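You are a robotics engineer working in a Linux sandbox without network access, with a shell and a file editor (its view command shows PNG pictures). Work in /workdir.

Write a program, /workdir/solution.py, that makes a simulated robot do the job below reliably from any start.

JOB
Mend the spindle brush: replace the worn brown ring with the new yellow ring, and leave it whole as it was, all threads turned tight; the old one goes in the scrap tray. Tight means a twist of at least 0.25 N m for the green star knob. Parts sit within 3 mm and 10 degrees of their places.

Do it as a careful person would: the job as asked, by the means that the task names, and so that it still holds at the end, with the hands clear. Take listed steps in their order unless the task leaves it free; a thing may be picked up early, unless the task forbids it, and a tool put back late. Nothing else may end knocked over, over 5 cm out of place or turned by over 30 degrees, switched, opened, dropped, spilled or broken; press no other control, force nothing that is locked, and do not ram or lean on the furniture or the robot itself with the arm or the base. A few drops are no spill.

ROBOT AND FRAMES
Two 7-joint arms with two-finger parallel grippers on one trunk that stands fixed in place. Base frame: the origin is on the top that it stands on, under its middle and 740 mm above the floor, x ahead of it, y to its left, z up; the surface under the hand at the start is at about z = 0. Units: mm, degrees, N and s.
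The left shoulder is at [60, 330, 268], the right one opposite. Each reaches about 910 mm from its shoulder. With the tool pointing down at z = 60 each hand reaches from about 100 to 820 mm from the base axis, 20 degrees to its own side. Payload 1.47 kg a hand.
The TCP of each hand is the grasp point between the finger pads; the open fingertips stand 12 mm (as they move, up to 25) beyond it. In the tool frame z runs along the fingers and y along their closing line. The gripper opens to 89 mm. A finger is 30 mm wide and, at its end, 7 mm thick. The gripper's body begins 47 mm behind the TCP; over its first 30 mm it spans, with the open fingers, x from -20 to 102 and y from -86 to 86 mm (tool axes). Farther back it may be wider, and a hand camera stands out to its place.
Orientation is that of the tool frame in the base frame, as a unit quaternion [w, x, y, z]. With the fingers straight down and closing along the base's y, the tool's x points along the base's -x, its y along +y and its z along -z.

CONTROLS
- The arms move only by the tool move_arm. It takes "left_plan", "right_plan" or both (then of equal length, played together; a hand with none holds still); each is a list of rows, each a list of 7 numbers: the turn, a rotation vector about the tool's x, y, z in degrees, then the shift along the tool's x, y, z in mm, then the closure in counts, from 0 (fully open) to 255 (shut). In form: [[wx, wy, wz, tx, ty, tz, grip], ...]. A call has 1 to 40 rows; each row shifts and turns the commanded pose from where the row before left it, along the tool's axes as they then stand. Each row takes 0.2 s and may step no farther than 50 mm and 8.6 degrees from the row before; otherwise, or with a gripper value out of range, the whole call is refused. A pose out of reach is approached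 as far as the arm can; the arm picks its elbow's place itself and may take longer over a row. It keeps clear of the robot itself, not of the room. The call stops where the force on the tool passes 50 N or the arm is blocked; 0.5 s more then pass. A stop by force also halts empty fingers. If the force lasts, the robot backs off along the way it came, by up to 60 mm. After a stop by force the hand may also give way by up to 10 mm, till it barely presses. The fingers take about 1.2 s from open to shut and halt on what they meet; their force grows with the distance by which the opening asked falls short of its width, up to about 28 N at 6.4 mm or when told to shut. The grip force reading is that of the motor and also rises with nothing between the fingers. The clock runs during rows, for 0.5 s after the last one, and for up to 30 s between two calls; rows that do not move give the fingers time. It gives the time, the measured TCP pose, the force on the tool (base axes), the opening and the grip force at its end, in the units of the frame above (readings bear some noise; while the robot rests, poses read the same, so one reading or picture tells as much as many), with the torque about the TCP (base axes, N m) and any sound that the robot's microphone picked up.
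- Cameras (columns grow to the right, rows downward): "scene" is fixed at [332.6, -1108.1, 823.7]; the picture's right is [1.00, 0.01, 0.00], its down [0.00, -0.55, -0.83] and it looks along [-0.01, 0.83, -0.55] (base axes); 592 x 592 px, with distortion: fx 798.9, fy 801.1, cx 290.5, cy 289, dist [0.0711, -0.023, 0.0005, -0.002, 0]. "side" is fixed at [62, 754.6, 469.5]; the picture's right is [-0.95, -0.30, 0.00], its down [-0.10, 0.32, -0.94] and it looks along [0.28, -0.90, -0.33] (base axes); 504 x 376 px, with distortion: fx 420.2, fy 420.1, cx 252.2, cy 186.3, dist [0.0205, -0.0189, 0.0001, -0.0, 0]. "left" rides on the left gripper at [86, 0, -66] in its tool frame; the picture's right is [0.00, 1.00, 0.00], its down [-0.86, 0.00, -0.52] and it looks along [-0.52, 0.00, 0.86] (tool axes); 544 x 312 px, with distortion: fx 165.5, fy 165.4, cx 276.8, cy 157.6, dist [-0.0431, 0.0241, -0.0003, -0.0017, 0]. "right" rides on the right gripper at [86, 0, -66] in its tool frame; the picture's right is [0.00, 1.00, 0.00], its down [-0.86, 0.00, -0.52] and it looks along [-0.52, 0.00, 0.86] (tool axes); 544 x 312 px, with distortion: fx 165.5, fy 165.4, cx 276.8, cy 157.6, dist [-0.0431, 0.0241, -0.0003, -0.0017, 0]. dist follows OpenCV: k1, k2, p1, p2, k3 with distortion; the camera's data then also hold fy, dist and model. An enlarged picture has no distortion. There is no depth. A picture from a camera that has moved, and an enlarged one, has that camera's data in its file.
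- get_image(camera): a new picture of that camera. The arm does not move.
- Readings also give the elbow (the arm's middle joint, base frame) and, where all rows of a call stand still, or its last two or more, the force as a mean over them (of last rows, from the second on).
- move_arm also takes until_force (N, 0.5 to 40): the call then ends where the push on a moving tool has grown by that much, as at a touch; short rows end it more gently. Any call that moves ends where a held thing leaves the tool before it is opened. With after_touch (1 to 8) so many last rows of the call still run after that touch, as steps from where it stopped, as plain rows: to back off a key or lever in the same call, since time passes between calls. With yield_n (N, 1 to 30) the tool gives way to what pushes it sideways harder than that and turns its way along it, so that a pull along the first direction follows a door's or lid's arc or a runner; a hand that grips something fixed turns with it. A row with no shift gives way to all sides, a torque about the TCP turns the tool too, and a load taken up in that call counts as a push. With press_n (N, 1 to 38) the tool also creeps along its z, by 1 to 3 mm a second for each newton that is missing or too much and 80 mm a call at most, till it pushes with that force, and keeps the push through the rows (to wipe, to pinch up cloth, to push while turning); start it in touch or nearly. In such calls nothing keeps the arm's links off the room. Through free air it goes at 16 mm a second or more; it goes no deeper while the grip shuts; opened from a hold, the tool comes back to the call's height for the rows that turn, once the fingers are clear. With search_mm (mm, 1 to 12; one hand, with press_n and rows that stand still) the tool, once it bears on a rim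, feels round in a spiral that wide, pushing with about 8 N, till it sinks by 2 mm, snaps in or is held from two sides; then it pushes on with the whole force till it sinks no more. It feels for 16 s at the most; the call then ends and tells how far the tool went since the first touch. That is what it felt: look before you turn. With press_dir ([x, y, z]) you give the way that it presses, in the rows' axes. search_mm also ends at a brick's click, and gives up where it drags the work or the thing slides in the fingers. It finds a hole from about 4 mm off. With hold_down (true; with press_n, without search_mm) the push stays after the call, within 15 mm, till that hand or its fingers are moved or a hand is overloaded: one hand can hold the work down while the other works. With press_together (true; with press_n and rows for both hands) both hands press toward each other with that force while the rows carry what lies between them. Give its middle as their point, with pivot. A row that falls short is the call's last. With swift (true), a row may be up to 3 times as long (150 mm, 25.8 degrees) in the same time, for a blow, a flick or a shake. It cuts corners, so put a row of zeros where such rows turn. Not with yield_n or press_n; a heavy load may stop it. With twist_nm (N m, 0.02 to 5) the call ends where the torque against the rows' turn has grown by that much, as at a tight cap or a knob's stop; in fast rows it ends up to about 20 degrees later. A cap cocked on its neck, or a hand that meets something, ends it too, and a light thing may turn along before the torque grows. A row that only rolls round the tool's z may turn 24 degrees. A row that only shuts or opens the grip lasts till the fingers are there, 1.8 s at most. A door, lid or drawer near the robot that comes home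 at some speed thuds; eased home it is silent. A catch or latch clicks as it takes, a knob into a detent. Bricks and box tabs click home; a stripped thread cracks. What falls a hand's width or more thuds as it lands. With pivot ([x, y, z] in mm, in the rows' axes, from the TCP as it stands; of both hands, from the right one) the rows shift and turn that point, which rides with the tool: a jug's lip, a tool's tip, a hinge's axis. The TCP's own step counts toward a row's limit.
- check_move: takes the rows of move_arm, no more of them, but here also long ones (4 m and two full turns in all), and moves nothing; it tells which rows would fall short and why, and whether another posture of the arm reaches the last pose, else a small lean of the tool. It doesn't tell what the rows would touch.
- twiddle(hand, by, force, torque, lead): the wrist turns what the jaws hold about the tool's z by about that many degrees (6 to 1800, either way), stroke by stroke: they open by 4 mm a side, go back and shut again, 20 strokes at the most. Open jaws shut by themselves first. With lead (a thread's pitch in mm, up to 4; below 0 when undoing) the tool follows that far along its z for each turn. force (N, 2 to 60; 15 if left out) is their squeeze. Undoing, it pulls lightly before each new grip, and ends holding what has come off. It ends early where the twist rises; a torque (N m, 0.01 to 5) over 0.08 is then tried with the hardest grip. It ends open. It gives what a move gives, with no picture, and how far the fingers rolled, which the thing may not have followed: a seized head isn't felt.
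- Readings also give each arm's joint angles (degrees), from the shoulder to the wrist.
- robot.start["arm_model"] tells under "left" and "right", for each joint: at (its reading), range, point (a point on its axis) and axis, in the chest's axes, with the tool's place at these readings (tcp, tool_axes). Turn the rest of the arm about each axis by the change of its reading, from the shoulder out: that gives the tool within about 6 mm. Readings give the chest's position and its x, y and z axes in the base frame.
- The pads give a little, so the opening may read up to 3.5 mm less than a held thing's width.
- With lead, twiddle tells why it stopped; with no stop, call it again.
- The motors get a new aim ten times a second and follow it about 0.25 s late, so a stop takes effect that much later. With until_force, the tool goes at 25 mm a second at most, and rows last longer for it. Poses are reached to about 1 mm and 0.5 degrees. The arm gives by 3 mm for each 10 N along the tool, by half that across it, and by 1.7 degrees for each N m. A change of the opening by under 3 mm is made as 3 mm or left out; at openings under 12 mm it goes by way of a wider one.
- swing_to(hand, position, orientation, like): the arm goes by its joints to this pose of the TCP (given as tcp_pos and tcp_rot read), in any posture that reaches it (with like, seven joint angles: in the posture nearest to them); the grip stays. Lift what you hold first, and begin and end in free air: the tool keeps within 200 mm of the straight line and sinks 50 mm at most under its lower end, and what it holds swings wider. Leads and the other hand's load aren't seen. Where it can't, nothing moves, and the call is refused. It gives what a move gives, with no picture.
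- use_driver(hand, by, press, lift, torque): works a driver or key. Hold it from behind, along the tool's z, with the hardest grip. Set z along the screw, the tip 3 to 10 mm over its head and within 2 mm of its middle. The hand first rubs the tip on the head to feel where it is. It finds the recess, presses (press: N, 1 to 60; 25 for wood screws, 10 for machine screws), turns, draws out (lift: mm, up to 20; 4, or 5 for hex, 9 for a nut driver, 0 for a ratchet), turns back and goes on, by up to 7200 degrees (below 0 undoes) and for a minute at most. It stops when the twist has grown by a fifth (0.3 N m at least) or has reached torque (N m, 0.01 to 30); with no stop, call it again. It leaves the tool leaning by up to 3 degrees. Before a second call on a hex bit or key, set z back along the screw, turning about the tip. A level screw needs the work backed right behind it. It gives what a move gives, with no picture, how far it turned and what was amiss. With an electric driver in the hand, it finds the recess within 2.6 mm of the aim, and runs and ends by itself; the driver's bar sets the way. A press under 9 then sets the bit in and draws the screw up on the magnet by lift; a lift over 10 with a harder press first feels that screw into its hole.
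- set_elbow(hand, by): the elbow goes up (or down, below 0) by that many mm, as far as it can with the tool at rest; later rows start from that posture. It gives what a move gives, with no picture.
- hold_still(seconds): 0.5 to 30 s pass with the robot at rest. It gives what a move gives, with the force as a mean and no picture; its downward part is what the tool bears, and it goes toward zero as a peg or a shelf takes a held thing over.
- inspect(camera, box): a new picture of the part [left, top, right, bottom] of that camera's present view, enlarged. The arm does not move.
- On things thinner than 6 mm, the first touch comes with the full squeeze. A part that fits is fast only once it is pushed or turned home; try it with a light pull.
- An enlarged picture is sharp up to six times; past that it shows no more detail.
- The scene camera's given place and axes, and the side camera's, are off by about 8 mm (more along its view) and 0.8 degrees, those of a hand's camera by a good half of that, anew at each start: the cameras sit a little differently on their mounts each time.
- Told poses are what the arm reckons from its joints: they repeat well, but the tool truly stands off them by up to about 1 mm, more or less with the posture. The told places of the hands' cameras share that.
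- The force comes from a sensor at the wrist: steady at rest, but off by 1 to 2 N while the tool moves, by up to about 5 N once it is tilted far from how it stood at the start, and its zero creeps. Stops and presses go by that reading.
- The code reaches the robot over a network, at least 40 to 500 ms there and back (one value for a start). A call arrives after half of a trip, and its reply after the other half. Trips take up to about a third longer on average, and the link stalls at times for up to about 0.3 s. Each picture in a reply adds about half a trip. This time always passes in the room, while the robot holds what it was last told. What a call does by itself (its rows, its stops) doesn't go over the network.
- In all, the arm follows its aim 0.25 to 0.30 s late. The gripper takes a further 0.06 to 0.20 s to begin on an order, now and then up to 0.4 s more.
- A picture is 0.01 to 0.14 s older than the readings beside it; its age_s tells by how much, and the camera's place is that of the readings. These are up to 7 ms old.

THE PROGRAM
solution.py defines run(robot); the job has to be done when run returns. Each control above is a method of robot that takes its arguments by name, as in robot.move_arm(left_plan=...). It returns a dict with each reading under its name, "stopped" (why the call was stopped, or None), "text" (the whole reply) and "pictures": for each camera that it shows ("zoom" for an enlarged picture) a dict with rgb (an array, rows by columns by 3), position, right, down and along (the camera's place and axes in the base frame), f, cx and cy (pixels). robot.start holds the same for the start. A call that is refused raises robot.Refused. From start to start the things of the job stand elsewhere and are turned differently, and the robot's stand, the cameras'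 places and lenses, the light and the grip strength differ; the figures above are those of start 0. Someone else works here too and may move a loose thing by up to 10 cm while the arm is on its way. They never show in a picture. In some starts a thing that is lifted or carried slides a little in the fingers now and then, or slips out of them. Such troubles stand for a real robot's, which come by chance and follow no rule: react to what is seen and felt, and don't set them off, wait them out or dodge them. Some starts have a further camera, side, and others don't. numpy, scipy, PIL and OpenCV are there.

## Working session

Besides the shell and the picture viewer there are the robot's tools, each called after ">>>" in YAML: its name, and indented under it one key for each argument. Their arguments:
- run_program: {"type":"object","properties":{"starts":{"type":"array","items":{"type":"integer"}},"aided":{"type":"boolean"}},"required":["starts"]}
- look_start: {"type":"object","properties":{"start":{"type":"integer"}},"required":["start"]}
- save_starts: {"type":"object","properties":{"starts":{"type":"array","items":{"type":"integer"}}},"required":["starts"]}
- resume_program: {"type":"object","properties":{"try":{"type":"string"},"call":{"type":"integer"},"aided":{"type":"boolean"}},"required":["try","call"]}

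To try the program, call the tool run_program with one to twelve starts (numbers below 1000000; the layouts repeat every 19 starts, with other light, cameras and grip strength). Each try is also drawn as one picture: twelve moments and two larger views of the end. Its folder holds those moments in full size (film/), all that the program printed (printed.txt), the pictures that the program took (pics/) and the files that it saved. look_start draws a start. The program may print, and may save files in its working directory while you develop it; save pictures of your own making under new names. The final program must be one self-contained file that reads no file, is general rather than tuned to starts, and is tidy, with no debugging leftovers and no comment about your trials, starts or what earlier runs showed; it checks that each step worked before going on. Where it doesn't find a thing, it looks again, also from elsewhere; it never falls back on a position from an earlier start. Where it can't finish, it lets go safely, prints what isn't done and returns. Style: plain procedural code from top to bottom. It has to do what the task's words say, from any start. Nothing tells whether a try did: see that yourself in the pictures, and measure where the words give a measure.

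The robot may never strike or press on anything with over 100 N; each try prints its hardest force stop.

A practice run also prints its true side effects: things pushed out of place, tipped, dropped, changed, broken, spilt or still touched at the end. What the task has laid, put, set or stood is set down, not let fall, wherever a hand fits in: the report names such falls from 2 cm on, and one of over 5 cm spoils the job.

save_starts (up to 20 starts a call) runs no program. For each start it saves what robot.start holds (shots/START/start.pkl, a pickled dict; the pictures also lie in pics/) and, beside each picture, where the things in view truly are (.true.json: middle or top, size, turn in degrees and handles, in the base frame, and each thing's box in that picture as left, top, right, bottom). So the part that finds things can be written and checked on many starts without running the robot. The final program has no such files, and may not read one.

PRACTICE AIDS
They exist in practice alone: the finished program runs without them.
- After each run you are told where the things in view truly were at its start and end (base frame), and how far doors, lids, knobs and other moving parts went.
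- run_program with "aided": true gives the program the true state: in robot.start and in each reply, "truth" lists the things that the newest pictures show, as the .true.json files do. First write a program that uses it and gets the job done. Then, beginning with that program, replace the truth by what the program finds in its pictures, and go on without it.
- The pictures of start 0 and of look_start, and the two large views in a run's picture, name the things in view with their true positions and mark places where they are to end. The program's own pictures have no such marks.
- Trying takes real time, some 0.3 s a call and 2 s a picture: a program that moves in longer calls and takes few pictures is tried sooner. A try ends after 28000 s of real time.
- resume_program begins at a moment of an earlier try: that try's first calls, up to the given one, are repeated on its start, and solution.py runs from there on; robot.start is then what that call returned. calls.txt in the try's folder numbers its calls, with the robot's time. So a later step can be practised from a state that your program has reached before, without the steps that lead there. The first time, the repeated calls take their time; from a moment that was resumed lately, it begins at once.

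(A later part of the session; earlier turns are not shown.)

```bash
cd /workdir && wc -l sol.py && sed -n 1,520p sol.py
```

```text
1454 sol.py
"""Mend the spindle brush: put the yellow ring in the place of the worn brown one.

Lengths are in mm, angles in degrees and forces in N, all in the base frame. A hand's attitude is
a heading (the side on which its camera stands) and a tilt of the fingers toward that heading.
"""
from contextlib import suppress
from itertools import product
from types import SimpleNamespace

import cv2
import numpy as np
from scipy.optimize import least_squares
from scipy.spatial.transform import Rotation

SIDE = {"left": 1, "right": -1}
OTHER = {"left": "right", "right": "left"}

# What comes off the spindle, from the top down: name, kind and height of the underside.
STACK = [("knob", "knob", 154), ("flange", "flange", 144), ("upper white ring", "white", 128),
         ("upper spacer", "spacer", 118), ("lower white ring", "white", 102),
         ("lower spacer", "spacer", 92), ("brown ring", "brown", 76)]
# For each kind: diameter, height and the radius at which its coloured face begins.
SIZES = {"knob": (40, 20, 5), "flange": (40, 10, 10), "spacer": (28, 10, 8), "white": (55, 16, 15),
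         "brown": (55, 16, 15), "yellow": (55, 16, 15), "tray": (130, 30, 0)}
RINGS = ("white", "brown", "yellow")
STUD_TOP, PLATE_TOP, TRAY_FLOOR = 168, 12, 4
PITCH, THREAD = 1.25, 7  # the thread's pitch, and the knob's way down on it
TIGHT = 0.4            # N m given to the knob; the job asks for 0.25 at least
LEAN = 35              # at this tilt the stud passes between the palm and the camera
CARRY, LOOK = 215, 45  # height of a part's underside in transit, and of the last look before a grip
HEADINGS, TILTS = np.arange(-180, 180, 15), (LEAN, -30, 50, 15, -15, 62, 0)

# Colours as log ratios to the table's: red over green, blue over green, and brightness.
COLOURS = [("table", 0, 0, 0), ("pale", 0.11, -0.11, 0.2), ("grey", 0.1, -0.07, -0.9),
           ("plate", 0, -0.14, -0.7), ("knob", -0.48, -0.51, -0.7), ("knob", -0.2, -0.32, -0.3),
           ("spacer", 1.1, 0, -0.5), ("spacer", 0.55, -0.02, -0.3), ("brown", 0.3, -0.38, -0.6),
           ("yellow", 0.29, -0.85, -0.3), ("tray", 0.76, -0.6, -0.5)]

# Edges seen from above: radius of the corners, their angles in one quadrant, depth below the top.
ROUND = range(0, 90, 15)
HUB = [(14.5, (20, 45, 70), 0), (10.4, (45,), 0), (8.9, (45,), 1)]
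EDGES = {"knob": [(19, ROUND, 2), (4.3, ROUND, 0)],
         "flange": [(20.1, ROUND, 0), (9.85, ROUND, 0), (8.75, ROUND, 1)],
         "spacer": [(14.05, ROUND, 0), (9.85, ROUND, 0), (8.75, ROUND, 1)],
         "white": HUB, "brown": HUB, "yellow": HUB}

# The map of the table top: a grid of points at z = 0.
CELL = 8
GRID = np.stack(np.meshgrid(np.arange(-320, 880, CELL), np.arange(-800, 880, CELL), [0.0],
                            indexing="ij"), -1)[:, :, 0]

job = SimpleNamespace()


# ---------------------------------------------------------------- geometry

def wrap(angle, period=360):
    return (angle + period / 2) % period - period / 2


def direction(heading):
    return np.array([np.cos(np.radians(heading)), np.sin(np.radians(heading)), 0.0])


def attitude(heading, tilt):
    """The tool's axes, as columns."""
    cos, sin = np.cos(np.radians(tilt)), np.sin(np.radians(tilt))
    x = cos * direction(heading) + [0, 0, sin]
    z = sin * direction(heading) - [0, 0, cos]
    return np.column_stack([x, np.cross(z, x), z])


def at_height(point, z):
    return np.array([point[0], point[1], z], float)


def apart(a, b):
    """Distance as seen from above."""
    return np.linalg.norm(np.asarray(a)[..., :2] - np.asarray(b)[..., :2], axis=-1)


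def column_near(place):
    """The foot of the nearer one of the two arms' columns."""
    return np.array([60, np.copysign(330, place[1]), 0])


def outward(place):
    """The level direction that leads away from the nearer column."""
    return (at_height(place, 0) - column_near(place)) / apart(place, column_near(place))


def fingertip(opening):
    """How far the fingertips stand beyond the TCP; the fingers swing on 55 mm links."""
    return np.sqrt(55 ** 2 - (opening / 2 - 9) ** 2) - 30


def grip_pose(part, underside, heading, tilt):
    """The tool's pose that holds the part there, the fingers ending level with its underside."""
    cos, sin = np.cos(np.radians(tilt)), np.sin(np.radians(tilt))
    tip = fingertip(part.width)
    up = 15 * abs(sin) + tip * cos + (3 if part.kind == "knob" else 0.5)
    back = (tip - 4 - 16 * cos) * sin
    # Next to an arm's column there is more room if the pads take the part with their edges.
    aside = outward(underside) * np.clip(120 - apart(underside, column_near(underside)), 0, 7)
    return underside + [0, 0, up] + aside - back * direction(heading), attitude(heading, tilt)


# ---------------------------------------------------------------- the arms' model

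def forward(hand, angles):
    """For rows of joint angles: the TCP, the tool's axes, and a point and axis of each joint."""
    model = job.robot.start["arm_model"][hand]
    turn = np.tile(np.eye(3), (len(angles), 1, 1))
    shift = np.tile(job.robot.start["chest position"], (len(angles), 1))
    points, axes = [], []
    for joint in range(7):
        axis = np.array(model["axis"][joint]) / np.linalg.norm(model["axis"][joint])
        points.append(turn @ model["point"][joint] + shift)
        axes.append(turn @ axis)
        change = np.radians(angles[:, joint] - model["at"][joint])
        turn = turn @ Rotation.from_rotvec(change[:, None] * axis).as_matrix()
        shift = points[-1] - turn @ model["point"][joint]
    return (turn @ model["tcp"] + shift, turn @ np.transpose(model["tool_axes"]),
            np.stack(points, 1), np.stack(axes, 1))


def inverse(hand, poses):
    """Elbow-up joint angles for the poses, and the degrees they have to spare (< 0: no reach)."""
    goals, facings = np.array([p[0] for p in poses], float), np.array([p[1] for p in poses])
    wrist = goals - 247 * facings[:, :, 2] - [60, 330 * SIDE[hand], 0]
    bearing = np.degrees(np.arctan2(wrist[:, 1], wrist[:, 0]))
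    heading = np.degrees(np.arctan2(facings[:, 1, 0], facings[:, 0, 0]))
    angles = np.tile([0.0, 5, 0, 105, 0, 70, 0], (len(poses), 1))
    angles[:, 0], angles[:, 6] = -SIDE[hand] * bearing, SIDE[hand] * (heading - bearing)
    used = [0, 1, 3, 4, 5, 6]
    for _ in range(20):
        tcp, facing, points, axes = forward(hand, angles)
        twist = Rotation.from_matrix(facings @ facing.transpose(0, 2, 1)).as_rotvec()
        error = np.hstack([goals - tcp, 200 * twist])
        slope = np.concatenate([np.cross(axes, tcp[:, None] - points), 200 * axes], 2)[:, used]
        step = np.linalg.solve(slope @ slope.transpose(0, 2, 1) + 100 * np.eye(6),
                               slope @ error[:, :, None])[:, :, 0]
        angles[:, used] += np.degrees(step / np.maximum(1, abs(step).max(1, keepdims=True) / 0.35))
    angles = wrap(angles)
    low, high = np.transpose(job.robot.start["arm_model"][hand]["range"])
    spare = np.min([np.minimum(angles - low, high - angles).min(1),
                    angles[:, 3] - 40, angles[:, 5] - 12], axis=0)
    return angles, np.where(np.linalg.norm(error, axis=1) < 2, spare, -100)


def arm_balls(hand, angles, opening):
    """Balls that cover the arm: the centres for each row of angles, and the radii.

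    The first 7 cover shoulder and upper arm, the next 7 elbow and forearm, the rest the hand.
    """
    tcp, facing, points, axes = forward(hand, angles)
    shoulder, elbow, wrist = points[:, 1], points[:, 3], points[:, 5]
    upper, fore = (points[:, 2] - shoulder) / 293, SIDE[hand] * axes[:, 4]
    inward, across = -SIDE[hand] * axes[:, 1], SIDE[hand] * axes[:, 3]
    links = [(shoulder + up * upper + out * inward, radius) for up, out, radius in (
        (20, 5, 56), (5, 85, 43), (50, 88, 40), (105, 52, 60), (160, 0, 48), (210, 0, 46),
        (255, 20, 48))]
    links += [(elbow + out * across, 52) for out in (0, 65)]
    links += [(wrist + back * fore + out * across, 48)
              for back, out in ((290, 60), (235, 20), (180, 0), (120, 0), (60, 0))]
    links += [(wrist + out * axes[:, 5], 44) for out in (-22, 22)]
    y, tip = opening / 2, fingertip(opening)
    tool = [(0, 0, -150, 42), (0, 0, -195, 46), (0, 0, -250, 44), (-35, 0, -102, 35),
            (86, 0, -66, 22), (90, 0, -88, 20), (55, 0, -100, 12)]
    for s in (-1, 1):
        tool += [(9, s * (y + 4), tip - 8, 10), (-9, s * (y + 4), tip - 8, 10),
                 (0, s * (y + 4), tip - 34, 16), (0, s * (y + 28), tip - 74, 21),
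                 (0, s * 24, -72, 30), (0, s * 18, -110, 40)]
    links += [(tcp + facing @ ball[:3], ball[3]) for ball in tool]
    return np.stack([link[0] for link in links], 1), np.array([link[1] for link in links], float)


def trunk_balls():
    """Balls that cover the two arms' columns and the mast between them."""
    balls = [(60, y, z, 60 if z > 60 else 72) for y in (-330, 330) for z in range(15, 240, 35)]
    balls += [(-10, y, 40, 34) for y in (-330, 330)]
    balls += [(0, 0, z, 42) for z in (0, 30)] + [(x, 0, 92, 22) for x in range(-90, 50, 26)]
    balls += [(-min(130, 0.29 * (z - 105)), 0, z, 16) for z in range(130, 800, 25)]
    return np.array(balls, float)[:, :3], np.array(balls, float)[:, 3]


def lumps(ignore):
    """What stands on the table, as upright rings: centre, mid radius, half thickness and top."""
    found = [((60, y), 0, 68, 15) for y in (-330, 330)]
    if job.axis is not None and "spindle" not in ignore:
        found.append((job.axis, 0, 28, 176))
    if job.axis is not None and "plate" not in ignore:
        found.append((job.axis, 0, 62, PLATE_TOP))
    for thing in job.things:
        if thing.place is not None and not thing.mounted and thing.name not in ignore:
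            shape = (76, 16) if thing.kind == "tray" else (0, thing.width / 2)
            found.append((thing.place, *shape, thing.place[2] + thing.height))
    return found


def room_at(points):
    """Distance from the leaflet and the table's edges, seen from above (< 0: beyond them)."""
    index = np.round((points[..., :2] - GRID[0, 0, :2]) / CELL).astype(int)
    index = np.clip(index, 0, np.array(job.room.shape) - 1)
    return job.room[index[..., 0], index[..., 1]]


def clearance(hand, angles, opening, other_angles, ignore=(), load=0):
    """For each row of joint angles, the least gap between the arm (with its load) and all else."""
    centres, radii = arm_balls(hand, angles, opening)
    if load:
        tcp, facing = forward(hand, angles)[:2]
        centres = np.concatenate([centres, (tcp + 14 * facing[:, :, 2])[:, None]], 1)
        radii = np.append(radii, load)
    own = np.linalg.norm(centres[:, 14:, None] - centres[:, None, :7], axis=3)
    gaps = [(own - radii[14:, None] - radii[:7]).min((1, 2))]
    centres, radii = centres[:, 7:], radii[7:]
    other, other_radii = arm_balls(OTHER[hand], np.array([other_angles], float), 89)
    for fixed, fixed_radii in (trunk_balls(), (other[0], other_radii)):
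        between = np.linalg.norm(centres[:, :, None] - fixed, axis=3)
        gaps.append((between - radii[:, None] - fixed_radii).min((1, 2)))
    # The robot keeps about 9 mm clear of itself unasked, so a little less is still worth a try.
    gaps = [np.maximum(gap - 9, 2.2 + 0.2 * gap) for gap in gaps]
    z = centres[:, :, 2]
    for centre, middle, half, top in lumps(ignore):
        beside = abs(apart(centres, centre) - middle) - half
        gap = (np.hypot(np.maximum(beside, 0), np.maximum(z - top, 0)) - radii).min(1)
        # The fingers are thinner than their balls, and feel their way past low things.
        gaps.append(np.maximum(gap, 3.4 + 0.2 * gap) if top < 40 else gap)
    # The leaflet, and whatever is off the table, is a wall 275 mm high that leans away from us.
    nearer = centres * (1 - 0.34 * z / apart(centres, (0, 0)))[:, :, None]
    room = np.maximum(room_at(centres), room_at(nearer))
    gaps.append((np.maximum(0.95 * room, z - 275) - radii).min(1))
    # Far ahead, it may be the wall of the room.
    gaps.append((np.maximum(room_at(centres), 660 - centres[:, :, 0]) - radii).min(1))
    return np.min(gaps, axis=0)


def ease(hand, poses, opening, ignore=()):
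    """How much the poses have to spare, in joint range and in room, with the other arm at rest."""
    angles, spare = inverse(hand, poses)
    resting = job.rest_angles[OTHER[hand]]
    return np.minimum(2 * spare, clearance(hand, angles, opening, resting, ignore))


def grip_ease(hand, part, underside, headings, tilt):
    """For each heading, the ease of the whole way down to a part lying there."""
    heights = (underside[2], LOOK, 120, CARRY)
    poses = [grip_pose(part, at_height(underside, z), h, tilt) for h in headings for z in heights]
    ignore = [part.name, "plate"] if underside[2] >= PLATE_TOP else [part.name]
    return ease(hand, poses, part.width + 20, ignore).reshape(len(headings), -1).min(1)


# ---------------------------------------------------------------- moving

def command(name, **arguments):
    reply = getattr(job.robot, name)(**arguments)
    if "left_tcp_pos" in reply:
        job.reading = reply
    return reply


def pose(hand):
    w, x, y, z = job.reading[hand + "_tcp_rot"]
    return np.array(job.reading[hand + "_tcp_pos"]), Rotation.from_quat([x, y, z, w]).as_matrix()


def heading_of(hand):
    facing = job.aim[hand][1]
    return np.degrees(np.arctan2(facing[1, 0], facing[0, 0]))


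def play(hand, poses, **stops):
    """Lead the tool through the poses, a row for each; tells whether it got to the last one."""
    position, facing = job.aim[hand]
    shares = np.linspace(0, 1, 201)[:, None]
    plan, positions, facings = [], [], []
    for next_position, next_facing in poses:
        # Rows count in tenths, so each one makes up for the rounding of those before it.
        turn = Rotation.from_matrix(facing.T @ next_facing).as_rotvec(degrees=True).round(1)
        shift = (facing.T @ (next_position - position)).round(1)
        plan.append([*turn.tolist(), *shift.tolist(), job.closure[hand]])
        positions += list(position + shares * (facing @ shift))
        facings += list(facing @ Rotation.from_rotvec(shares * turn, degrees=True).as_matrix())
        position, facing = positions[-1], facings[-1]
    stopped = command("move_arm", **{hand + "_plan": plan}, **stops)["stopped"]
    # A stop leaves the arm's aim on the line of the rows, as far along as the tool got.
    reached = pose(hand)
    misses = np.hypot(np.linalg.norm(positions - reached[0], axis=1),
                      70 * Rotation.from_matrix(reached[1].T @ facings).magnitude())
    index = np.argmin(misses) if stopped else -1
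    job.aim[hand] = (positions[index], facings[index]) if misses[index] < 6 else reached
    if has_slipped() and job.closure[job.held.hand] == closure_for(0):
        # Fingers that have lost their part must not clamp the spindle in its place.
        set_opening(job.held.hand, job.held.part.width + 20)
        return False
    return not stopped and misses[index] < 6


def move(hand, position, facing=None, step=35, **stops):
    """Move the tool along a straight line; tells whether it got there."""
    start, axes = job.aim[hand]
    turn = np.zeros(3) if facing is None else Rotation.from_matrix(axes.T @ facing).as_rotvec()
    count = max(np.linalg.norm(position - start) / step, np.degrees(np.linalg.norm(turn)) / 8)
    shares = np.linspace(0, 1, int(np.clip(np.ceil(count), 1, 40)) + 1)[1:]
    return play(hand, [(start + share * (position - start),
                        axes @ Rotation.from_rotvec(share * turn).as_matrix())
                       for share in shares], **stops)


def roll(hand, angle, step=23, lead=0, **stops):
    """Roll the tool about its own z; with the fingers down, > 0 is clockwise from above.

    With lead, the tool advances that far for each full turn, as on a thread.
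    """
    start, axes = job.aim[hand]
    turns = np.linspace(0, angle, int(abs(angle) / step) + 2)[1:]
    return play(hand, [(start + lead * turn / 360 * axes[:, 2],
                        axes @ Rotation.from_euler("z", turn, degrees=True).as_matrix())
                       for turn in turns], **stops)


def lower(hand, position, facing, force, step=5):
    """Go down until something resists twice at one height; returns the height that is left."""
    for _ in range(5):
        before = pose(hand)[0][2]
        arrived = move(hand, position, facing, step, until_force=force)
        if arrived or before - pose(hand)[0][2] < 2 or has_slipped():
            break
    return pose(hand)[0][2] - position[2]


def rise(hand, z=CARRY + 28):
    """Go straight up, if the tool is lower than that."""
    for attempt in range(4):
        if attempt > 1:
            # The arm may be up against its own column.
            move(hand, job.aim[hand][0] + 12 * outward(job.aim[hand][0]), until_force=5)
        position = job.aim[hand][0]
        if position[2] > z - 10 or move(hand, at_height(position, z), step=15):
            return
    if pose(hand)[0][2] < z - 25:
        raise RuntimeError(f"the {hand} hand cannot rise")


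def closure_for(opening):
    return int(np.clip((89 - opening) / 0.35, 0, 255)) if opening else 255


def set_opening(hand, opening):
    job.closure[hand] = closure_for(opening)
    play(hand, [job.aim[hand]])


def holds(hand, part):
    return abs(job.reading[hand + "_width"] - part.width) < (4 if part.kind == "knob" else 2.5)


def has_slipped():
    return job.held is not None and not holds(job.held.hand, job.held.part)


def routes(hand, goal):
    """Ways to the goal pose as lists of joint angles, the clear and short ones first."""
    now, end = np.array(job.reading[hand + "_joint angles"]), inverse(hand, [goal])[0][0]
    ways = [[now, end]]
    for z in (320, 400, 480):
        lifted = [(at_height(p, max(z, p[2])), facing) for p, facing in (pose(hand), goal)]
        angles, spare = inverse(hand, lifted)
        ways.append([now, *angles[spare > 0], end])
    if job.rest_angles:
        ways += [[*way[:2], job.rest_angles[hand], *way[-2:]] for way in ways[1:]]
    other = job.reading[OTHER[hand] + "_joint angles"]
    opening, load = job.reading[hand + "_width"], 30 * (job.held is not None)
    gaps = []
    for way in ways:
        path = np.vstack([np.linspace(a, b, 25) for a, b in zip(way, way[1:])])
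        gap = clearance(hand, path, opening, other, load=load)
        gaps.append(min(0, gap.min() - min(15, gap[0] - 3, gap[-1] - 3)))
    return [ways[i] for i in np.argsort(-np.array(gaps), kind="stable") if gaps[i] > -15]


def swing(hand, start, end, splits=3):
    """Go from one set of joint angles to another, in halves where it is too far for one swing."""
    if abs(end - start).max() < 0.3:
        return True
    if abs(end - start)[:6].max() < 70:
        tcp, facing = forward(hand, end[None])[:2]
        x, y, z, w = Rotation.from_matrix(facing[0]).as_quat().tolist()
        with suppress(job.robot.Refused):
            reply = command("swing_to", hand=hand, position=tcp[0].tolist(),
                            orientation=[w, x, y, z], like=end.tolist())
            job.aim[hand] = pose(hand) if reply["stopped"] else (tcp[0], facing[0])
            return not reply["stopped"]
    middle = (start + end) / 2
    return (splits > 0 and swing(hand, start, middle, splits - 1)
            and swing(hand, middle, end, splits - 1))


def travel(hand, goal):
    """Take the hand over all obstacles to the goal pose; tells whether it got there."""
    rise(hand)
    job.resting[hand] = False
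    for choice in (0, 1, 3):
        if has_slipped():
            return False
        for way in routes(hand, goal)[choice:choice + 1]:
            if all(swing(hand, start, end) for start, end in zip(way, way[1:])):
                return True
    return False


def rest(hand):
    if job.rest_poses and not job.resting[hand]:
        job.resting[hand] = travel(hand, job.rest_poses[hand])


def reach(hand, goal):
    """Travel to the goal pose, once the other arm has made way; tells whether it got there."""
    rest(OTHER[hand])
    return travel(hand, goal)


# ---------------------------------------------------------------- pictures

def camera_axes(data):
    return np.column_stack([data["right"], data["down"], data["along"]])


def new_picture(hand, data):
    return SimpleNamespace(hand=hand, rgb=data["rgb"], position=np.array(data["position"]),
                           axes=camera_axes(data), lens=data, reading=job.reading)


def true_camera(picture, error=None):
    """The camera's place and axes, corrected for how it really sits on its mount."""
    error = job.mount_error[picture.hand] if error is None else error
    return (picture.position + picture.axes @ error[:3],
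            picture.axes @ Rotation.from_rotvec(np.radians(error[3:6])).as_matrix())


def project(picture, points, error=None):
    position, axes = true_camera(picture, error)
    seen = (points - position) @ axes
    x, y = np.moveaxis(seen[..., :2] / np.maximum(seen[..., 2:], 1), -1, 0)
    lens = picture.lens
    if "dist" in lens:
        k1, k2, p1, p2 = lens["dist"][:4]
        r = x * x + y * y
        gain = 1 + k1 * r + k2 * r * r
        x, y = (x * gain + 2 * p1 * x * y + p2 * (r + 2 * x * x),
                y * gain + 2 * p2 * x * y + p1 * (r + 2 * y * y))
    return np.stack([lens["cx"] + lens["f"] * x, lens["cy"] + lens.get("fy", lens["f"]) * y], -1)


def wide_picture(hand):
    return new_picture(hand, command("get_image", camera=hand)["pictures"][hand])


def close_up(hand, point, size):
    """An enlarged picture of a patch of that size around the point."""
    (position, facing), (offset, axes) = pose(hand), job.mount[hand]
    view = new_picture(hand, job.robot.start["pictures"][hand])
    view.position, view.axes = position + facing @ offset, facing @ axes
    middle = project(view, point)
    half = size / 2 * view.lens["f"] / ((point - view.position) @ view.axes[:, 2])
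    box = np.clip([*(middle - half), *(middle + half)], 0, view.rgb.shape[1::-1] * 2)
    reply = command("inspect", camera=hand, box=[int(v) for v in box])
    return new_picture(hand, reply["pictures"]["zoom"])


def sample(image, picture, points, how=cv2.INTER_LINEAR, outside=0):
    pixels = project(picture, points).astype(np.float32)
    return cv2.remap(image, pixels, None, how, borderValue=(outside,) * 3)


def colours(picture, blur):
    """Each pixel's colour in the terms of COLOURS."""
    rgb = cv2.GaussianBlur(picture.rgb.astype(np.float32), (0, 0), blur)
    ratio = np.log((rgb + 4) / (job.table_colour[picture.hand] + 4))
    red, green, blue = np.moveaxis(ratio, -1, 0)
    return np.stack([red - green, blue - green, ratio.mean(-1)], -1).astype(np.float32)


def colour_map(picture, colour, points):
    """1 where a grid of points shows that colour, else 0."""
    image = colours(picture, 0.5 if "dist" in picture.lens else 1.5)
    misfit = [(((image - known[1:]) * (1, 1, 0.12)) ** 2).sum(-1) for known in COLOURS]
    match = np.array([known[0] == colour for known in COLOURS], np.float32)[np.argmin(misfit, 0)]
    return sample(match, picture, points)


def ring_mean(image, inner, outer):
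    """Each cell's mean over a ring around it, with radii in cells."""
    steps = np.arange(-int(outer), int(outer) + 1)
    radius = np.hypot(*np.meshgrid(steps, steps))
    kernel = ((radius >= inner) & (radius <= outer)).astype(np.float32)
    return cv2.filter2D(image, -1, kernel / kernel.sum(), borderType=cv2.BORDER_CONSTANT)


def likeness(picture, thing, around, span):
    """A grid of places for the thing's underside, and how well the colours fit at each."""
    cell = max(1, span / 200)
    steps = np.arange(-span - thing.width, span + thing.width, cell)
    places = np.stack(np.meshgrid(steps, steps, [0.0]), -1)[:, :, 0] + around
    face = places + [0, 0, thing.height * (1 if thing.kind in RINGS else 0.6)]
    shown = colour_map(picture, thing.colour, face)
    inner, outer = SIZES[thing.kind][2] / cell, thing.width / 2 / cell
    score = ring_mean(shown, inner, outer - 1 / cell) - ring_mean(shown, 1.15 * outer, 1.5 * outer)
    if inner * cell > 8:
        score -= 0.6 * ring_mean(shown, 0, 0.7 * inner)
    near = apart(places, around) <= span
    return places[near], score[near]


def outline(kind, yaw):
    """Points along each straight piece of a part's edges, and the pieces' normals."""
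    points, normals = [], []
    for radius, angles, depth in EDGES[kind]:
        turns = [yaw + quarter + angle for quarter in range(0, 360, 90) for angle in angles]
```

```bash
cd /workdir && sed -n 520,1000p sol.py
```

```text
        turns = [yaw + quarter + angle for quarter in range(0, 360, 90) for angle in angles]
        corners = np.array([radius * direction(turn) for turn in turns])
        for a, b in zip(corners, np.roll(corners, -1, 0)):
            points.append(np.linspace(a, b, 8)[1:-1] + [0, 0, SIZES[kind][1] - depth])
            normals.append([(a + b) / np.linalg.norm(a + b)])
    return np.array(points), np.array(normals)


def edge_score(image, picture, kind, places, yaw, width):
    """How much of the part's outline shows as an edge, with its underside at each of the places."""
    points, normals = outline(kind, yaw)
    inside, outside = (
        sample(image, picture, places[:, None] + (points + s * normals).reshape(-1, 3))
        for s in (-width, width))
    step = (inside - outside).reshape(len(places), *points.shape).mean(2)
    contrast = np.linalg.norm(step * (2, 2, 1), axis=-1)
    return (contrast / (contrast + 0.15)).mean(1)


def ring_yaw(picture, place):
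    """The turn of a ring's square hole, told by the twelve-sided rim of its dark hub."""
    turns, radii = np.arange(0, 360, 2), np.arange(11, 17.5, 0.05)
    rays = np.array([direction(turn) for turn in turns])
    red = cv2.GaussianBlur(picture.rgb[..., 0].astype(np.float32), (0, 0), 1)
    strip = sample(red, picture, place + [0, 0, SIZES["white"][1]] + radii[:, None, None] * rays)
    strip = cv2.GaussianBlur(np.log(strip + 20), (0, 0), 0.6, sigmaY=3)
    rim = radii[np.argmax(np.gradient(strip, axis=0), axis=0)]
    yaws = np.arange(-45, 45, 0.5)
    off = abs(wrap(turns - yaws[:, None], 90))
    misfit = rim - np.where(off < 20, 13.63 / np.cos(np.radians(off)),
                            14.16 / np.cos(np.radians(off - 32.5)))
    # Take out the errors of size and centre, giving less and less weight to stray points.
    basis = np.column_stack([rays[:, :2], np.ones(len(turns))])
    left = misfit - np.median(misfit, axis=1, keepdims=True)
    for tolerance in (1, 0.6, 0.4, 0.25, 0.15):
        weighted = basis.T / (1 + (left[:, None] / tolerance) ** 2) ** 2
        errors = np.linalg.solve(weighted @ basis, weighted @ misfit[:, :, None])
        left = misfit - (basis @ errors)[:, :, 0]
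    return yaws[np.argmax((1 / (1 + (left / 0.15) ** 2)).sum(1))]


def fit_edges(picture, kind, place, span, depth=0):
    """Fit a part's outline near the place; returns the place, its yaw and the score (0 to 1).

    With depth, the place may also move that far along the line of sight.
    """
    sight = place + [0, 0, SIZES[kind][1]] - true_camera(picture)[0]
    scale = picture.lens["f"] / (sight @ picture.axes[:, 2])
    yaw = 0
    for step, width in ((0.8, 1.1), (0.4, 0.7), (0.2, 0.45), (0.08, 0.4)):
        image = colours(picture, 0.6 * width * scale)
        shifts = np.arange(-round(span / step), round(span / step) + 1) * step
        tries = place + np.stack(np.meshgrid(shifts, shifts, [0.0]), -1).reshape(-1, 3)
        place = tries[np.argmax(edge_score(image, picture, kind, tries, yaw, width))]
        if depth:
            tries = place + np.linspace(-depth, depth, 21)[:, None] * sight / abs(sight[2])
            place = tries[np.argmax(edge_score(image, picture, kind, tries, yaw, width))]
        if kind in RINGS:
            yaw = ring_yaw(picture, place)
        span, depth = 3 * step / 2, depth / 2
    return place, yaw, edge_score(image, picture, kind, place[None], yaw, width)[0]


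def measure(picture, part, around, span, depth=0):
    """Find the part within span of a place, by colour and then by its edges; None if not there."""
    places, scores = likeness(picture, part, around, span)
    if scores.max() < 0.35:
        return None
    place, yaw, score = fit_edges(picture, part.kind, places[np.argmax(scores)], 5, depth)
    return (place, yaw) if score > 0.25 else None


# ---------------------------------------------------------------- finding things

def viewpoints():
    """Hands and poses from which their cameras look straight down on the table from high up.

    The first two lie between the shoulders. A wall may stand beyond the table's edges, so the
    others are given only where the table is known to lie below.
    """
    hands = sorted(SIDE, key=lambda hand: SIDE[hand] * pose(hand)[0][1])
    for turn in (-35, 5, 40):
        for hand in hands:
            s = SIDE[hand]
            position = [60, 330 * s, 450] + 244 * direction(s * turn)
            facing = attitude(s * (turn - 135), 31)
            if turn < 0 or room_at(position - 247 * facing[:, 2]) > 0:
                yield hand, (position, facing)


def map_table(pictures):
    """Note where the table is bare, and how far each point is from large things and its edges."""
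    job.bare = np.max([colour_map(p, "table", GRID) for p in pictures], axis=0) > 0.5
    covered = (~job.bare).astype(np.uint8)
    disc = cv2.getStructuringElement(cv2.MORPH_ELLIPSE, (21, 21))
    large = cv2.morphologyEx(covered, cv2.MORPH_OPEN, disc)
    large = cv2.dilate(large, np.ones((7, 7), np.uint8)) & covered
    job.room = CELL * (cv2.distanceTransform(1 - large, cv2.DIST_L2, 5)
                       - cv2.distanceTransform(large, cv2.DIST_L2, 5))


def unobscured(picture, places):
    """Which of the places the camera sees past the robot and the spindle."""
    balls = [trunk_balls()]
    for hand in SIDE:
        centres, radii = arm_balls(hand, np.array([picture.reading[hand + "_joint angles"]]), 0)
        count = 16 if hand == picture.hand else None
        balls.append((centres[0, :count], radii[:count]))
    if job.axis is not None:
        balls.append(([at_height(job.axis, z) for z in range(40, 170, 15)], [24] * 9))
    centres = np.vstack([b[0] for b in balls]) - picture.position
    rays = places - picture.position
    rays /= np.linalg.norm(rays, axis=1, keepdims=True)
    along = np.maximum(rays @ centres.T, 0)
    return ((centres ** 2).sum(1) - along ** 2 > np.hstack([b[1] for b in balls]) ** 2).all(1)


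def floor_at(place):
    """The height of what a loose part would lie on there."""
    if job.tray.place is not None and apart(place, job.tray.place) < 60:
        return TRAY_FLOOR
    return PLATE_TOP if apart(place, job.axis) < 58 else 0


def spot(picture, thing, misses=()):
    """Look for a loose thing anywhere in a wide picture; tells whether its place is now known."""
    places, scores = likeness(picture, thing, np.array([250.0, 0, 0]), 700)
    places, scores = places[scores > 0.4], scores[scores > 0.4]
    taken = [t.place for t in job.things if t.place is not None and t is not thing
             and not t.mounted and t.kind != "tray" and thing.kind != "tray"]
    possible = (room_at(places) > 5) & unobscured(picture, places + [0, 0, thing.height])
    possible &= sum(apart(places, place) < 25 for place in [*taken, *taken, *misses]) < 2
    if not possible.any():
        return False
    place = places[possible][np.argmax(scores[possible])]
    thing.place = at_height(place, 0 if thing.kind == "tray" else floor_at(place))
    thing.yaw, thing.mounted = None, False
    return True


def search(thing, hand, misses=()):
    """Look for a loose thing from where the hand is, then from all viewpoints of both hands."""
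    thing.place = None
    rise(hand)
    if spot(wide_picture(hand), thing, misses):
        return True
    for looker, view in sorted(viewpoints(), key=lambda entry: entry[0] != hand):
        if reach(looker, view) and spot(wide_picture(looker), thing, misses):
            return True
    return False


def survey():
    """Look over the table until the spindle is found; returns the pictures."""
    for hand in SIDE:
        set_opening(hand, 0)
    pictures, views = [], viewpoints()
    for first in views:
        for hand, view in [first] if pictures else [first, next(views)]:
            travel(hand, view)
        for hand in SIDE:
            pictures.append(wide_picture(hand))
            middle = sample(pictures[-1].rgb, pictures[-1], GRID[45:85, 70:130])
            job.table_colour.setdefault(hand, np.median(middle, (0, 1)))
        map_table(pictures)
        above = np.array([250.0, 0, job.knob.seat])
        found = [likeness(picture, job.knob, above, 600) for picture in pictures[-2:]]
        places = found[0][0]
        scores = sum(ring[1] for ring in found) * (room_at(places) > 60)
        if scores.max() > 0.55:
            job.axis = at_height(places[np.argmax(scores)], 0)
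            return pictures
    raise RuntimeError("the spindle's knob is nowhere to be seen")


def find_loose_things(pictures):
    """Place the tray and the yellow ring by the survey's pictures, or else search for them."""
    map_table(pictures)
    nearest = sorted(pictures[-2:], key=lambda picture: apart(picture.position, job.axis))
    for thing in (job.tray, job.yellow):
        if not any(spot(picture, thing) for picture in nearest) and not search(thing, "left"):
            raise RuntimeError(f"the {thing.name} is nowhere to be seen")


# ---------------------------------------------------------------- choosing how to work

def choose_rest():
    """For each arm, a pose above the table, near its own column and well away from the spindle."""
    turns = np.arange(-30, 91, 15)
    for hand, s in SIDE.items():
        places = np.array([[60, 330 * s, 470] + 300 * direction(s * turn) for turn in turns])
        best = np.argmax(np.minimum(380, apart(places, job.axis)) + np.minimum(60, room_at(places)))
        job.rest_poses[hand] = (places[best], attitude(s * (turns[best] - 135), 0))
        job.rest_angles[hand] = inverse(hand, [job.rest_poses[hand]])[0][0]


def roll_range(hand):
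    """The lowest heading and the angle through which the upright hand can turn over the knob."""
    poses = [grip_pose(job.knob, at_height(job.axis, z), h, 0)
             for h in HEADINGS for z in (job.knob.seat, CARRY)]
    free = ease(hand, poses, 70, ["spindle"]).reshape(len(HEADINGS), 2).min(1) > 6
    wrist = inverse(hand, poses[::2])[0][:, 6]
    free &= abs(wrist) < 165
    runs = [np.argmin(np.roll(free, -i)) for i in range(len(free))]
    return HEADINGS[np.argmax(runs)], 15 * (max(runs) - 1)


def choose_stance(hands):
    """Choose one of the hands, and its heading, for the work at the spindle."""
    ring, best = job.yellow, 0
    way = ((ring.seat, 0), (150, 0), (CARRY, 0), (CARRY, 50))
    for hand in hands:
        poses = [grip_pose(ring, at_height(job.axis, z) - back * direction(h), h, LEAN)
                 for h in HEADINGS for z, back in way]
        eases = ease(hand, poses, 75, ["spindle"]).reshape(len(HEADINGS), -1).min(1)
        first, stroke = roll_range(hand)
        to_tray = grip_ease(hand, job.brown, at_height(job.tray.place, TRAY_FLOOR), HEADINGS, LEAN)
        to_ring = grip_ease(hand, ring, ring.place, HEADINGS, LEAN)
        merit = min(eases.max(), 35) + stroke / 20
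        merit += 8 * (to_tray.max() > 2) + 8 * (to_ring.max() > 3)
        if eases.max() > 4 and stroke >= 60 and merit > best:
            best, job.hand, job.heading = merit, hand, HEADINGS[np.argmax(eases)]
            job.first_heading, job.stroke = first, stroke
    if not best:
        raise RuntimeError("neither arm has room to work at the spindle")


def calibrate(hand):
    """Find how the hand's camera sits on its mount, from views of the knob on the spindle."""
    seat, pictures, used = at_height(job.axis, job.knob.seat), [], []
    for tilt, ahead, aside, z in ((0, 0, 0, 240),) * 3 + (
            (LEAN, 0, 0, 235), (LEAN, -65, 35, 240), (LEAN, -20, -40, 235), (LEAN, -35, 0, 325)):
        views = [(at_height(seat, z) + ahead * direction(h) + aside * direction(h + 90),
                  attitude(h, tilt)) for h in HEADINGS]
        if tilt:
            merit = -abs(wrap(HEADINGS - (job.heading if hand == job.hand else heading_of(hand))))
        else:
            merit = np.min([abs(wrap(HEADINGS - h)) for h in used or [job.heading]], axis=0)
            merit = -abs(merit - 120)
        free = ease(hand, views, 75) > 12
        for index in [i for i in np.argsort(-merit, kind="stable") if free[i]][:5:2]:
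            if reach(hand, views[index]):
                if not pictures:
                    set_opening(hand, 75)
                pictures.append(close_up(hand, seat + [0, 0, 15], 80 if pictures else 110))
                used.append(HEADINGS[index])
                break
    for _ in range(2):
        seat, agreeing = solve_mount(pictures, seat) if pictures else (seat, 0)
    if agreeing >= 4:
        job.axis = at_height(seat, 0)
    elif hand == job.hand:
        raise RuntimeError("the views of the knob do not agree")
    else:
        job.mount_error[hand] = np.zeros(6)


def solve_mount(pictures, seat):
    """Fit the camera's mount and the knob's place; returns it and how many pictures agree."""
    hand, top = pictures[0].hand, [0, 0, job.knob.height]
    seen = []
    for picture in pictures:
        found = measure(picture, job.knob, seat, 30, depth=14)
        if found:
            distance = np.linalg.norm(found[0] + top - true_camera(picture)[0])
            seen.append((picture, project(picture, found[0] + top), distance))

    def misfit(values):
        knob = at_height(values[6:], seat[2]) + top
        terms = [values[:3] / 15, values[3:6] / 1.5, (knob - seat)[:2] / 100]
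        for picture, pixel, distance in seen:
            reckoned = np.linalg.norm(knob - true_camera(picture, values)[0])
            terms.append((project(picture, knob, values) - pixel) * reckoned / picture.lens["f"])
            terms.append([(reckoned - distance) / 10])
        return np.concatenate(terms)

    fit = least_squares(misfit, [*job.mount_error[hand], *seat[:2]], loss="soft_l1")
    job.mount_error[hand] = fit.x[:6]
    return at_height(fit.x[6:], seat[2]), (np.hypot(fit.fun[8::3], fit.fun[9::3]) < 2).sum()


def grips_for_mounting(part):
    """Hand, headings and tilt with which the part can go straight onto the spindle."""
    if part.kind == "knob":
        return job.hand, HEADINGS, 0
    if part.kind in RINGS and part.yaw is not None:
        return job.hand, job.heading + part.yaw - job.shaft_yaw + np.arange(0, 360, 90), LEAN
    return job.hand, HEADINGS, LEAN


def all_grips():
    """Every hand, heading and tilt, ending with finer steps for parts in cramped places."""
    hands = (job.hand, OTHER[job.hand])
    return ([(hand, HEADINGS, tilt) for tilt in TILTS for hand in hands]
            + [(hand, np.arange(-180, 180, 5), tilt) for tilt in (-32, LEAN, 45) for hand in hands])


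def choose_grip(part, place, options):
    """Of the options (hand, headings, tilt), the first if it has room there, else a roomy one."""
    best, grip, enough = 2, None, 4.5
    for hand, headings, tilt in options:
        eases = np.minimum(grip_ease(hand, part, place, headings, tilt), 15)
        for tried, blocked in job.blocked_grips:
            if apart(tried, place) < 15 and blocked[::2] == (hand, tilt):
                eases[abs(wrap(headings - blocked[1])) < 10] = 0
        if eases.max() > best:
            wrist = inverse(hand, [grip_pose(part, place, h, tilt) for h in headings])[0][:, 6]
            turn = abs(wrist - job.reading[hand + "_joint angles"][6])
            merit = (eases - 2) * (1 - turn / 600)
            best, grip = eases.max(), (hand, headings[np.argmax(merit)], tilt)
        if best > enough:
            break
        enough = 12
    return grip


def free_place(part, hand, tilts, taker):
    """A bare patch near the spindle and a heading: this hand can lay the part there at each of
    the tilts, and the taker can grip it."""
    free = (ring_mean(job.bare.astype(np.float32), 0, 40 / CELL) > 0.97) & (job.room > 75)
    for centre, middle, half, _ in lumps([part.name]):
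        free &= apart(GRID, centre) > middle + half + 62
    for place, _ in job.blocked_grips:
        free &= apart(GRID, place) > 60
    places = GRID[::3, ::3][free[::3, ::3]]
    column = np.minimum(apart(places, (60, 330)), apart(places, (60, -330)))
    cramped = np.maximum(0, 140 - places[:, 0]) + np.maximum(0, 220 - column)
    places = places[np.argsort(apart(places, job.axis) + 2 * cramped)][:150]
    headings = job.heading + HEADINGS[::2]
    best = (3, None)
    for count, place in enumerate(places):
        eases = np.min([grip_ease(hand, part, place, headings, tilt) for tilt in tilts], axis=0)
        if eases.max() > best[0]:
            taken = grip_ease(taker, part, place, headings, 0 if part.kind == "knob" else LEAN)
            # A ring may come to lie at any turn, so one side of four must be in reach for each.
            taken = taken.reshape(4, 3).max(0).min() if part.kind in RINGS else taken.max()
            if taken > best[0]:
                best = (min(eases.max(), taken), place, headings[eases >= min(eases.max(), 8)])
        if best[0] > max(8, 20 - count / 5):
            break
    if best[1] is None:
        raise RuntimeError(f"there is no room to lay down the {part.name}")
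    return best[1], choose_grip(part, best[1], [(hand, best[2], tilts[0])])[1]


# ---------------------------------------------------------------- taking and laying down

def look_for(part, hand, misses=()):
    """Find a part that has left the fingers: on the spindle, or else on the table."""
    job.held = None
    set_opening(hand, part.width + 20)
    rise(hand)
    lost_at = pose(hand)[0]
    if apart(lost_at, job.axis) < 70 and on_spindle(part):
        return
    if lay_flat(part, lost_at, misses):
        return
    if search(part, hand, misses):
        lay_flat(part, part.place, misses)
    elif not on_spindle(part):
        # It may have rolled away on its edge, which shows only from close by.
        places = GRID[::20, ::20][((job.room > 70) & (apart(GRID, job.axis) < 350))[::20, ::20]]
        places = places[np.argsort(apart(places, lost_at))]
        if not any(lay_flat(part, place, misses) for place in places):
            raise RuntimeError(f"the {part.name} is lost")


def lay_flat(part, place, misses):
    """Look for the part around a place, pushing it over if it is on its edge; True if it lies."""
    for _ in range(6):
        patch = patch_below(part, place, misses)
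        if not patch:
            return False
        middle, faces = patch
        overhead, place = apart(middle, place) < 40, at_height(middle, floor_at(middle))
        if overhead and faces is None:
            part.place, part.yaw, part.mounted = place, None, False
            return True
        if overhead and not push_over(part, place, faces):
            return False
    return False


def patch_below(part, place, misses):
    """Look straight down for a stray patch of the part's colour and size near the place.

    Returns its middle and, if it is as narrow as a part on its edge, the heading that it faces.
    """
    views = [(at_height(place, 245) - 40 * direction(h), attitude(h, 31)) for h in HEADINGS]
    for hand in (job.hand, OTHER[job.hand]):
        eases = ease(hand, views, 88)
        if eases.max() > 6 and reach(hand, views[np.argmax(eases)]):
            break
    else:
        return None
    set_opening(hand, 88)
    picture = close_up(hand, at_height(place, 0), 330)
    steps = np.arange(-150, 150)
    points = np.stack(np.meshgrid(steps, steps, [0.0]), -1)[:, :, 0]
    points += at_height(place, part.height)
    shown = (colour_map(picture, part.colour, points) > 0.5) & (room_at(points) > 10)
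    shown[shown] = unobscured(picture, points[shown])
    for other in job.things:
        if other is not part and other.colour == part.colour and other.place is not None:
            shown &= other.mounted | (apart(points, other.place) > other.width / 2 + 6)
    shown = cv2.morphologyEx(shown.astype(np.uint8), cv2.MORPH_CLOSE, np.ones((3, 3), np.uint8))
    blobs = cv2.findContours(shown, cv2.RETR_EXTERNAL, cv2.CHAIN_APPROX_SIMPLE)[0]
    for blob in sorted(blobs, key=cv2.contourArea, reverse=True):
        centre, sides, turn = cv2.minAreaRect(blob)
        middle = points[0, 0] + [*centre, 0]
        narrow, wide = sorted(sides)
        lying = narrow > 0.7 * wide
        fits = (0.8 if lying else 0.5) < wide / part.width < 1.5 and narrow > 0.75 * part.height
        solid = cv2.contourArea(blob) > 0.6 * narrow * wide
        if fits and solid and sum(apart(middle, miss) < 25 for miss in misses) < 2:
            return middle, None if lying else turn + 90 * (sides[0] > sides[1])
    return None


def push_over(part, foot, faces):
    """Topple a part from its edge with the back of a finger; False if there is no room."""
    best = (3, None)
    for hand, tilt, way, side in product(SIDE, (0, LEAN, -30), (faces, faces + 180), (90, -90)):
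        facing = attitude(way + side, tilt)
        touch = foot + [0, 0, 0.7 * part.width] - facing @ [-15 * np.sign(tilt), 0, fingertip(0)]
        start, end, beyond = (touch + ahead * direction(way) for ahead in (
            -part.height / 2 - 20, part.height / 2 + 5, part.width))
        poses = [(place, facing) for place in (at_height(start, CARRY), start, end, beyond)]
        merit = min(ease(hand, poses, 0, [part.name]).min(), 20 if tilt else 25)
        if merit > best[0]:
            best = (merit, hand, poses)
    if not best[1] or not reach(best[1], best[2][0]):
        return False
    _, hand, (_, start, end, _) = best
    set_opening(hand, 0)
    move(hand, at_height(start[0], 110))
    if lower(hand, *start, 6) < 3:
        move(hand, *end, step=5, until_force=8)
    rise(hand)
    return True


def on_spindle(part):
    """Look whether the part is on the spindle: on its seat, or caught higher up."""
    if not reach(job.hand, grip_pose(job.yellow, at_height(job.axis, CARRY), job.heading, LEAN)):
        return False
    set_opening(job.hand, 80)
    seat, is_ring = at_height(job.axis, part.seat), part.kind in RINGS
    picture = close_up(job.hand, seat + [0, 0, 20], 90)
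    # The topmost part's colour shows next to the shaft; there a ring's hub hides the spacer.
    band = seat + [0, 0, part.height] + [[12 * direction(heading) for heading in HEADINGS]]
    if (colour_map(picture, "spacer" if is_ring else part.colour, band).mean() > 0.35) == is_ring:
        return False
    places = np.array([at_height(seat, z) for z in range(part.seat, STUD_TOP + 2)])
    scores = edge_score(colours(picture, 1.5), picture, part.kind, places, job.shaft_yaw, 0.7)
    higher = places[np.argmax(scores)]
    seated, caught = (fit_edges(picture, part.kind, place, 2.4)[2] for place in (seat, higher))
    if max(seated, caught) < 0.5:
        return False
    part.place, part.mounted = higher if caught > seated + 0.06 else seat, True
    return True


def close_on(part, hand, heading, tilt):
    """Go down around the part, grip it and lift it; tells whether the hand then holds it."""
    position, facing = grip_pose(part, part.place, heading, tilt)
    if lower(hand, position, facing, 8) > 12 or apart(pose(hand)[0], position) > 4:
        job.blocked_grips.append((part.place, (hand, heading, tilt)))
        return False
    if part.mounted and part.kind == "white":
        note_shaft(part)
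    set_opening(hand, 0)
    if not holds(hand, part):
        return False
    job.held = SimpleNamespace(part=part, hand=hand, heading=heading, tilt=tilt, yaw=part.yaw,
                               offset=facing.T @ (part.place - pose(hand)[0]) * (1, 0, 1))
    part.place, part.mounted = None, False
    rise(hand)
    return holds(hand, part)
```

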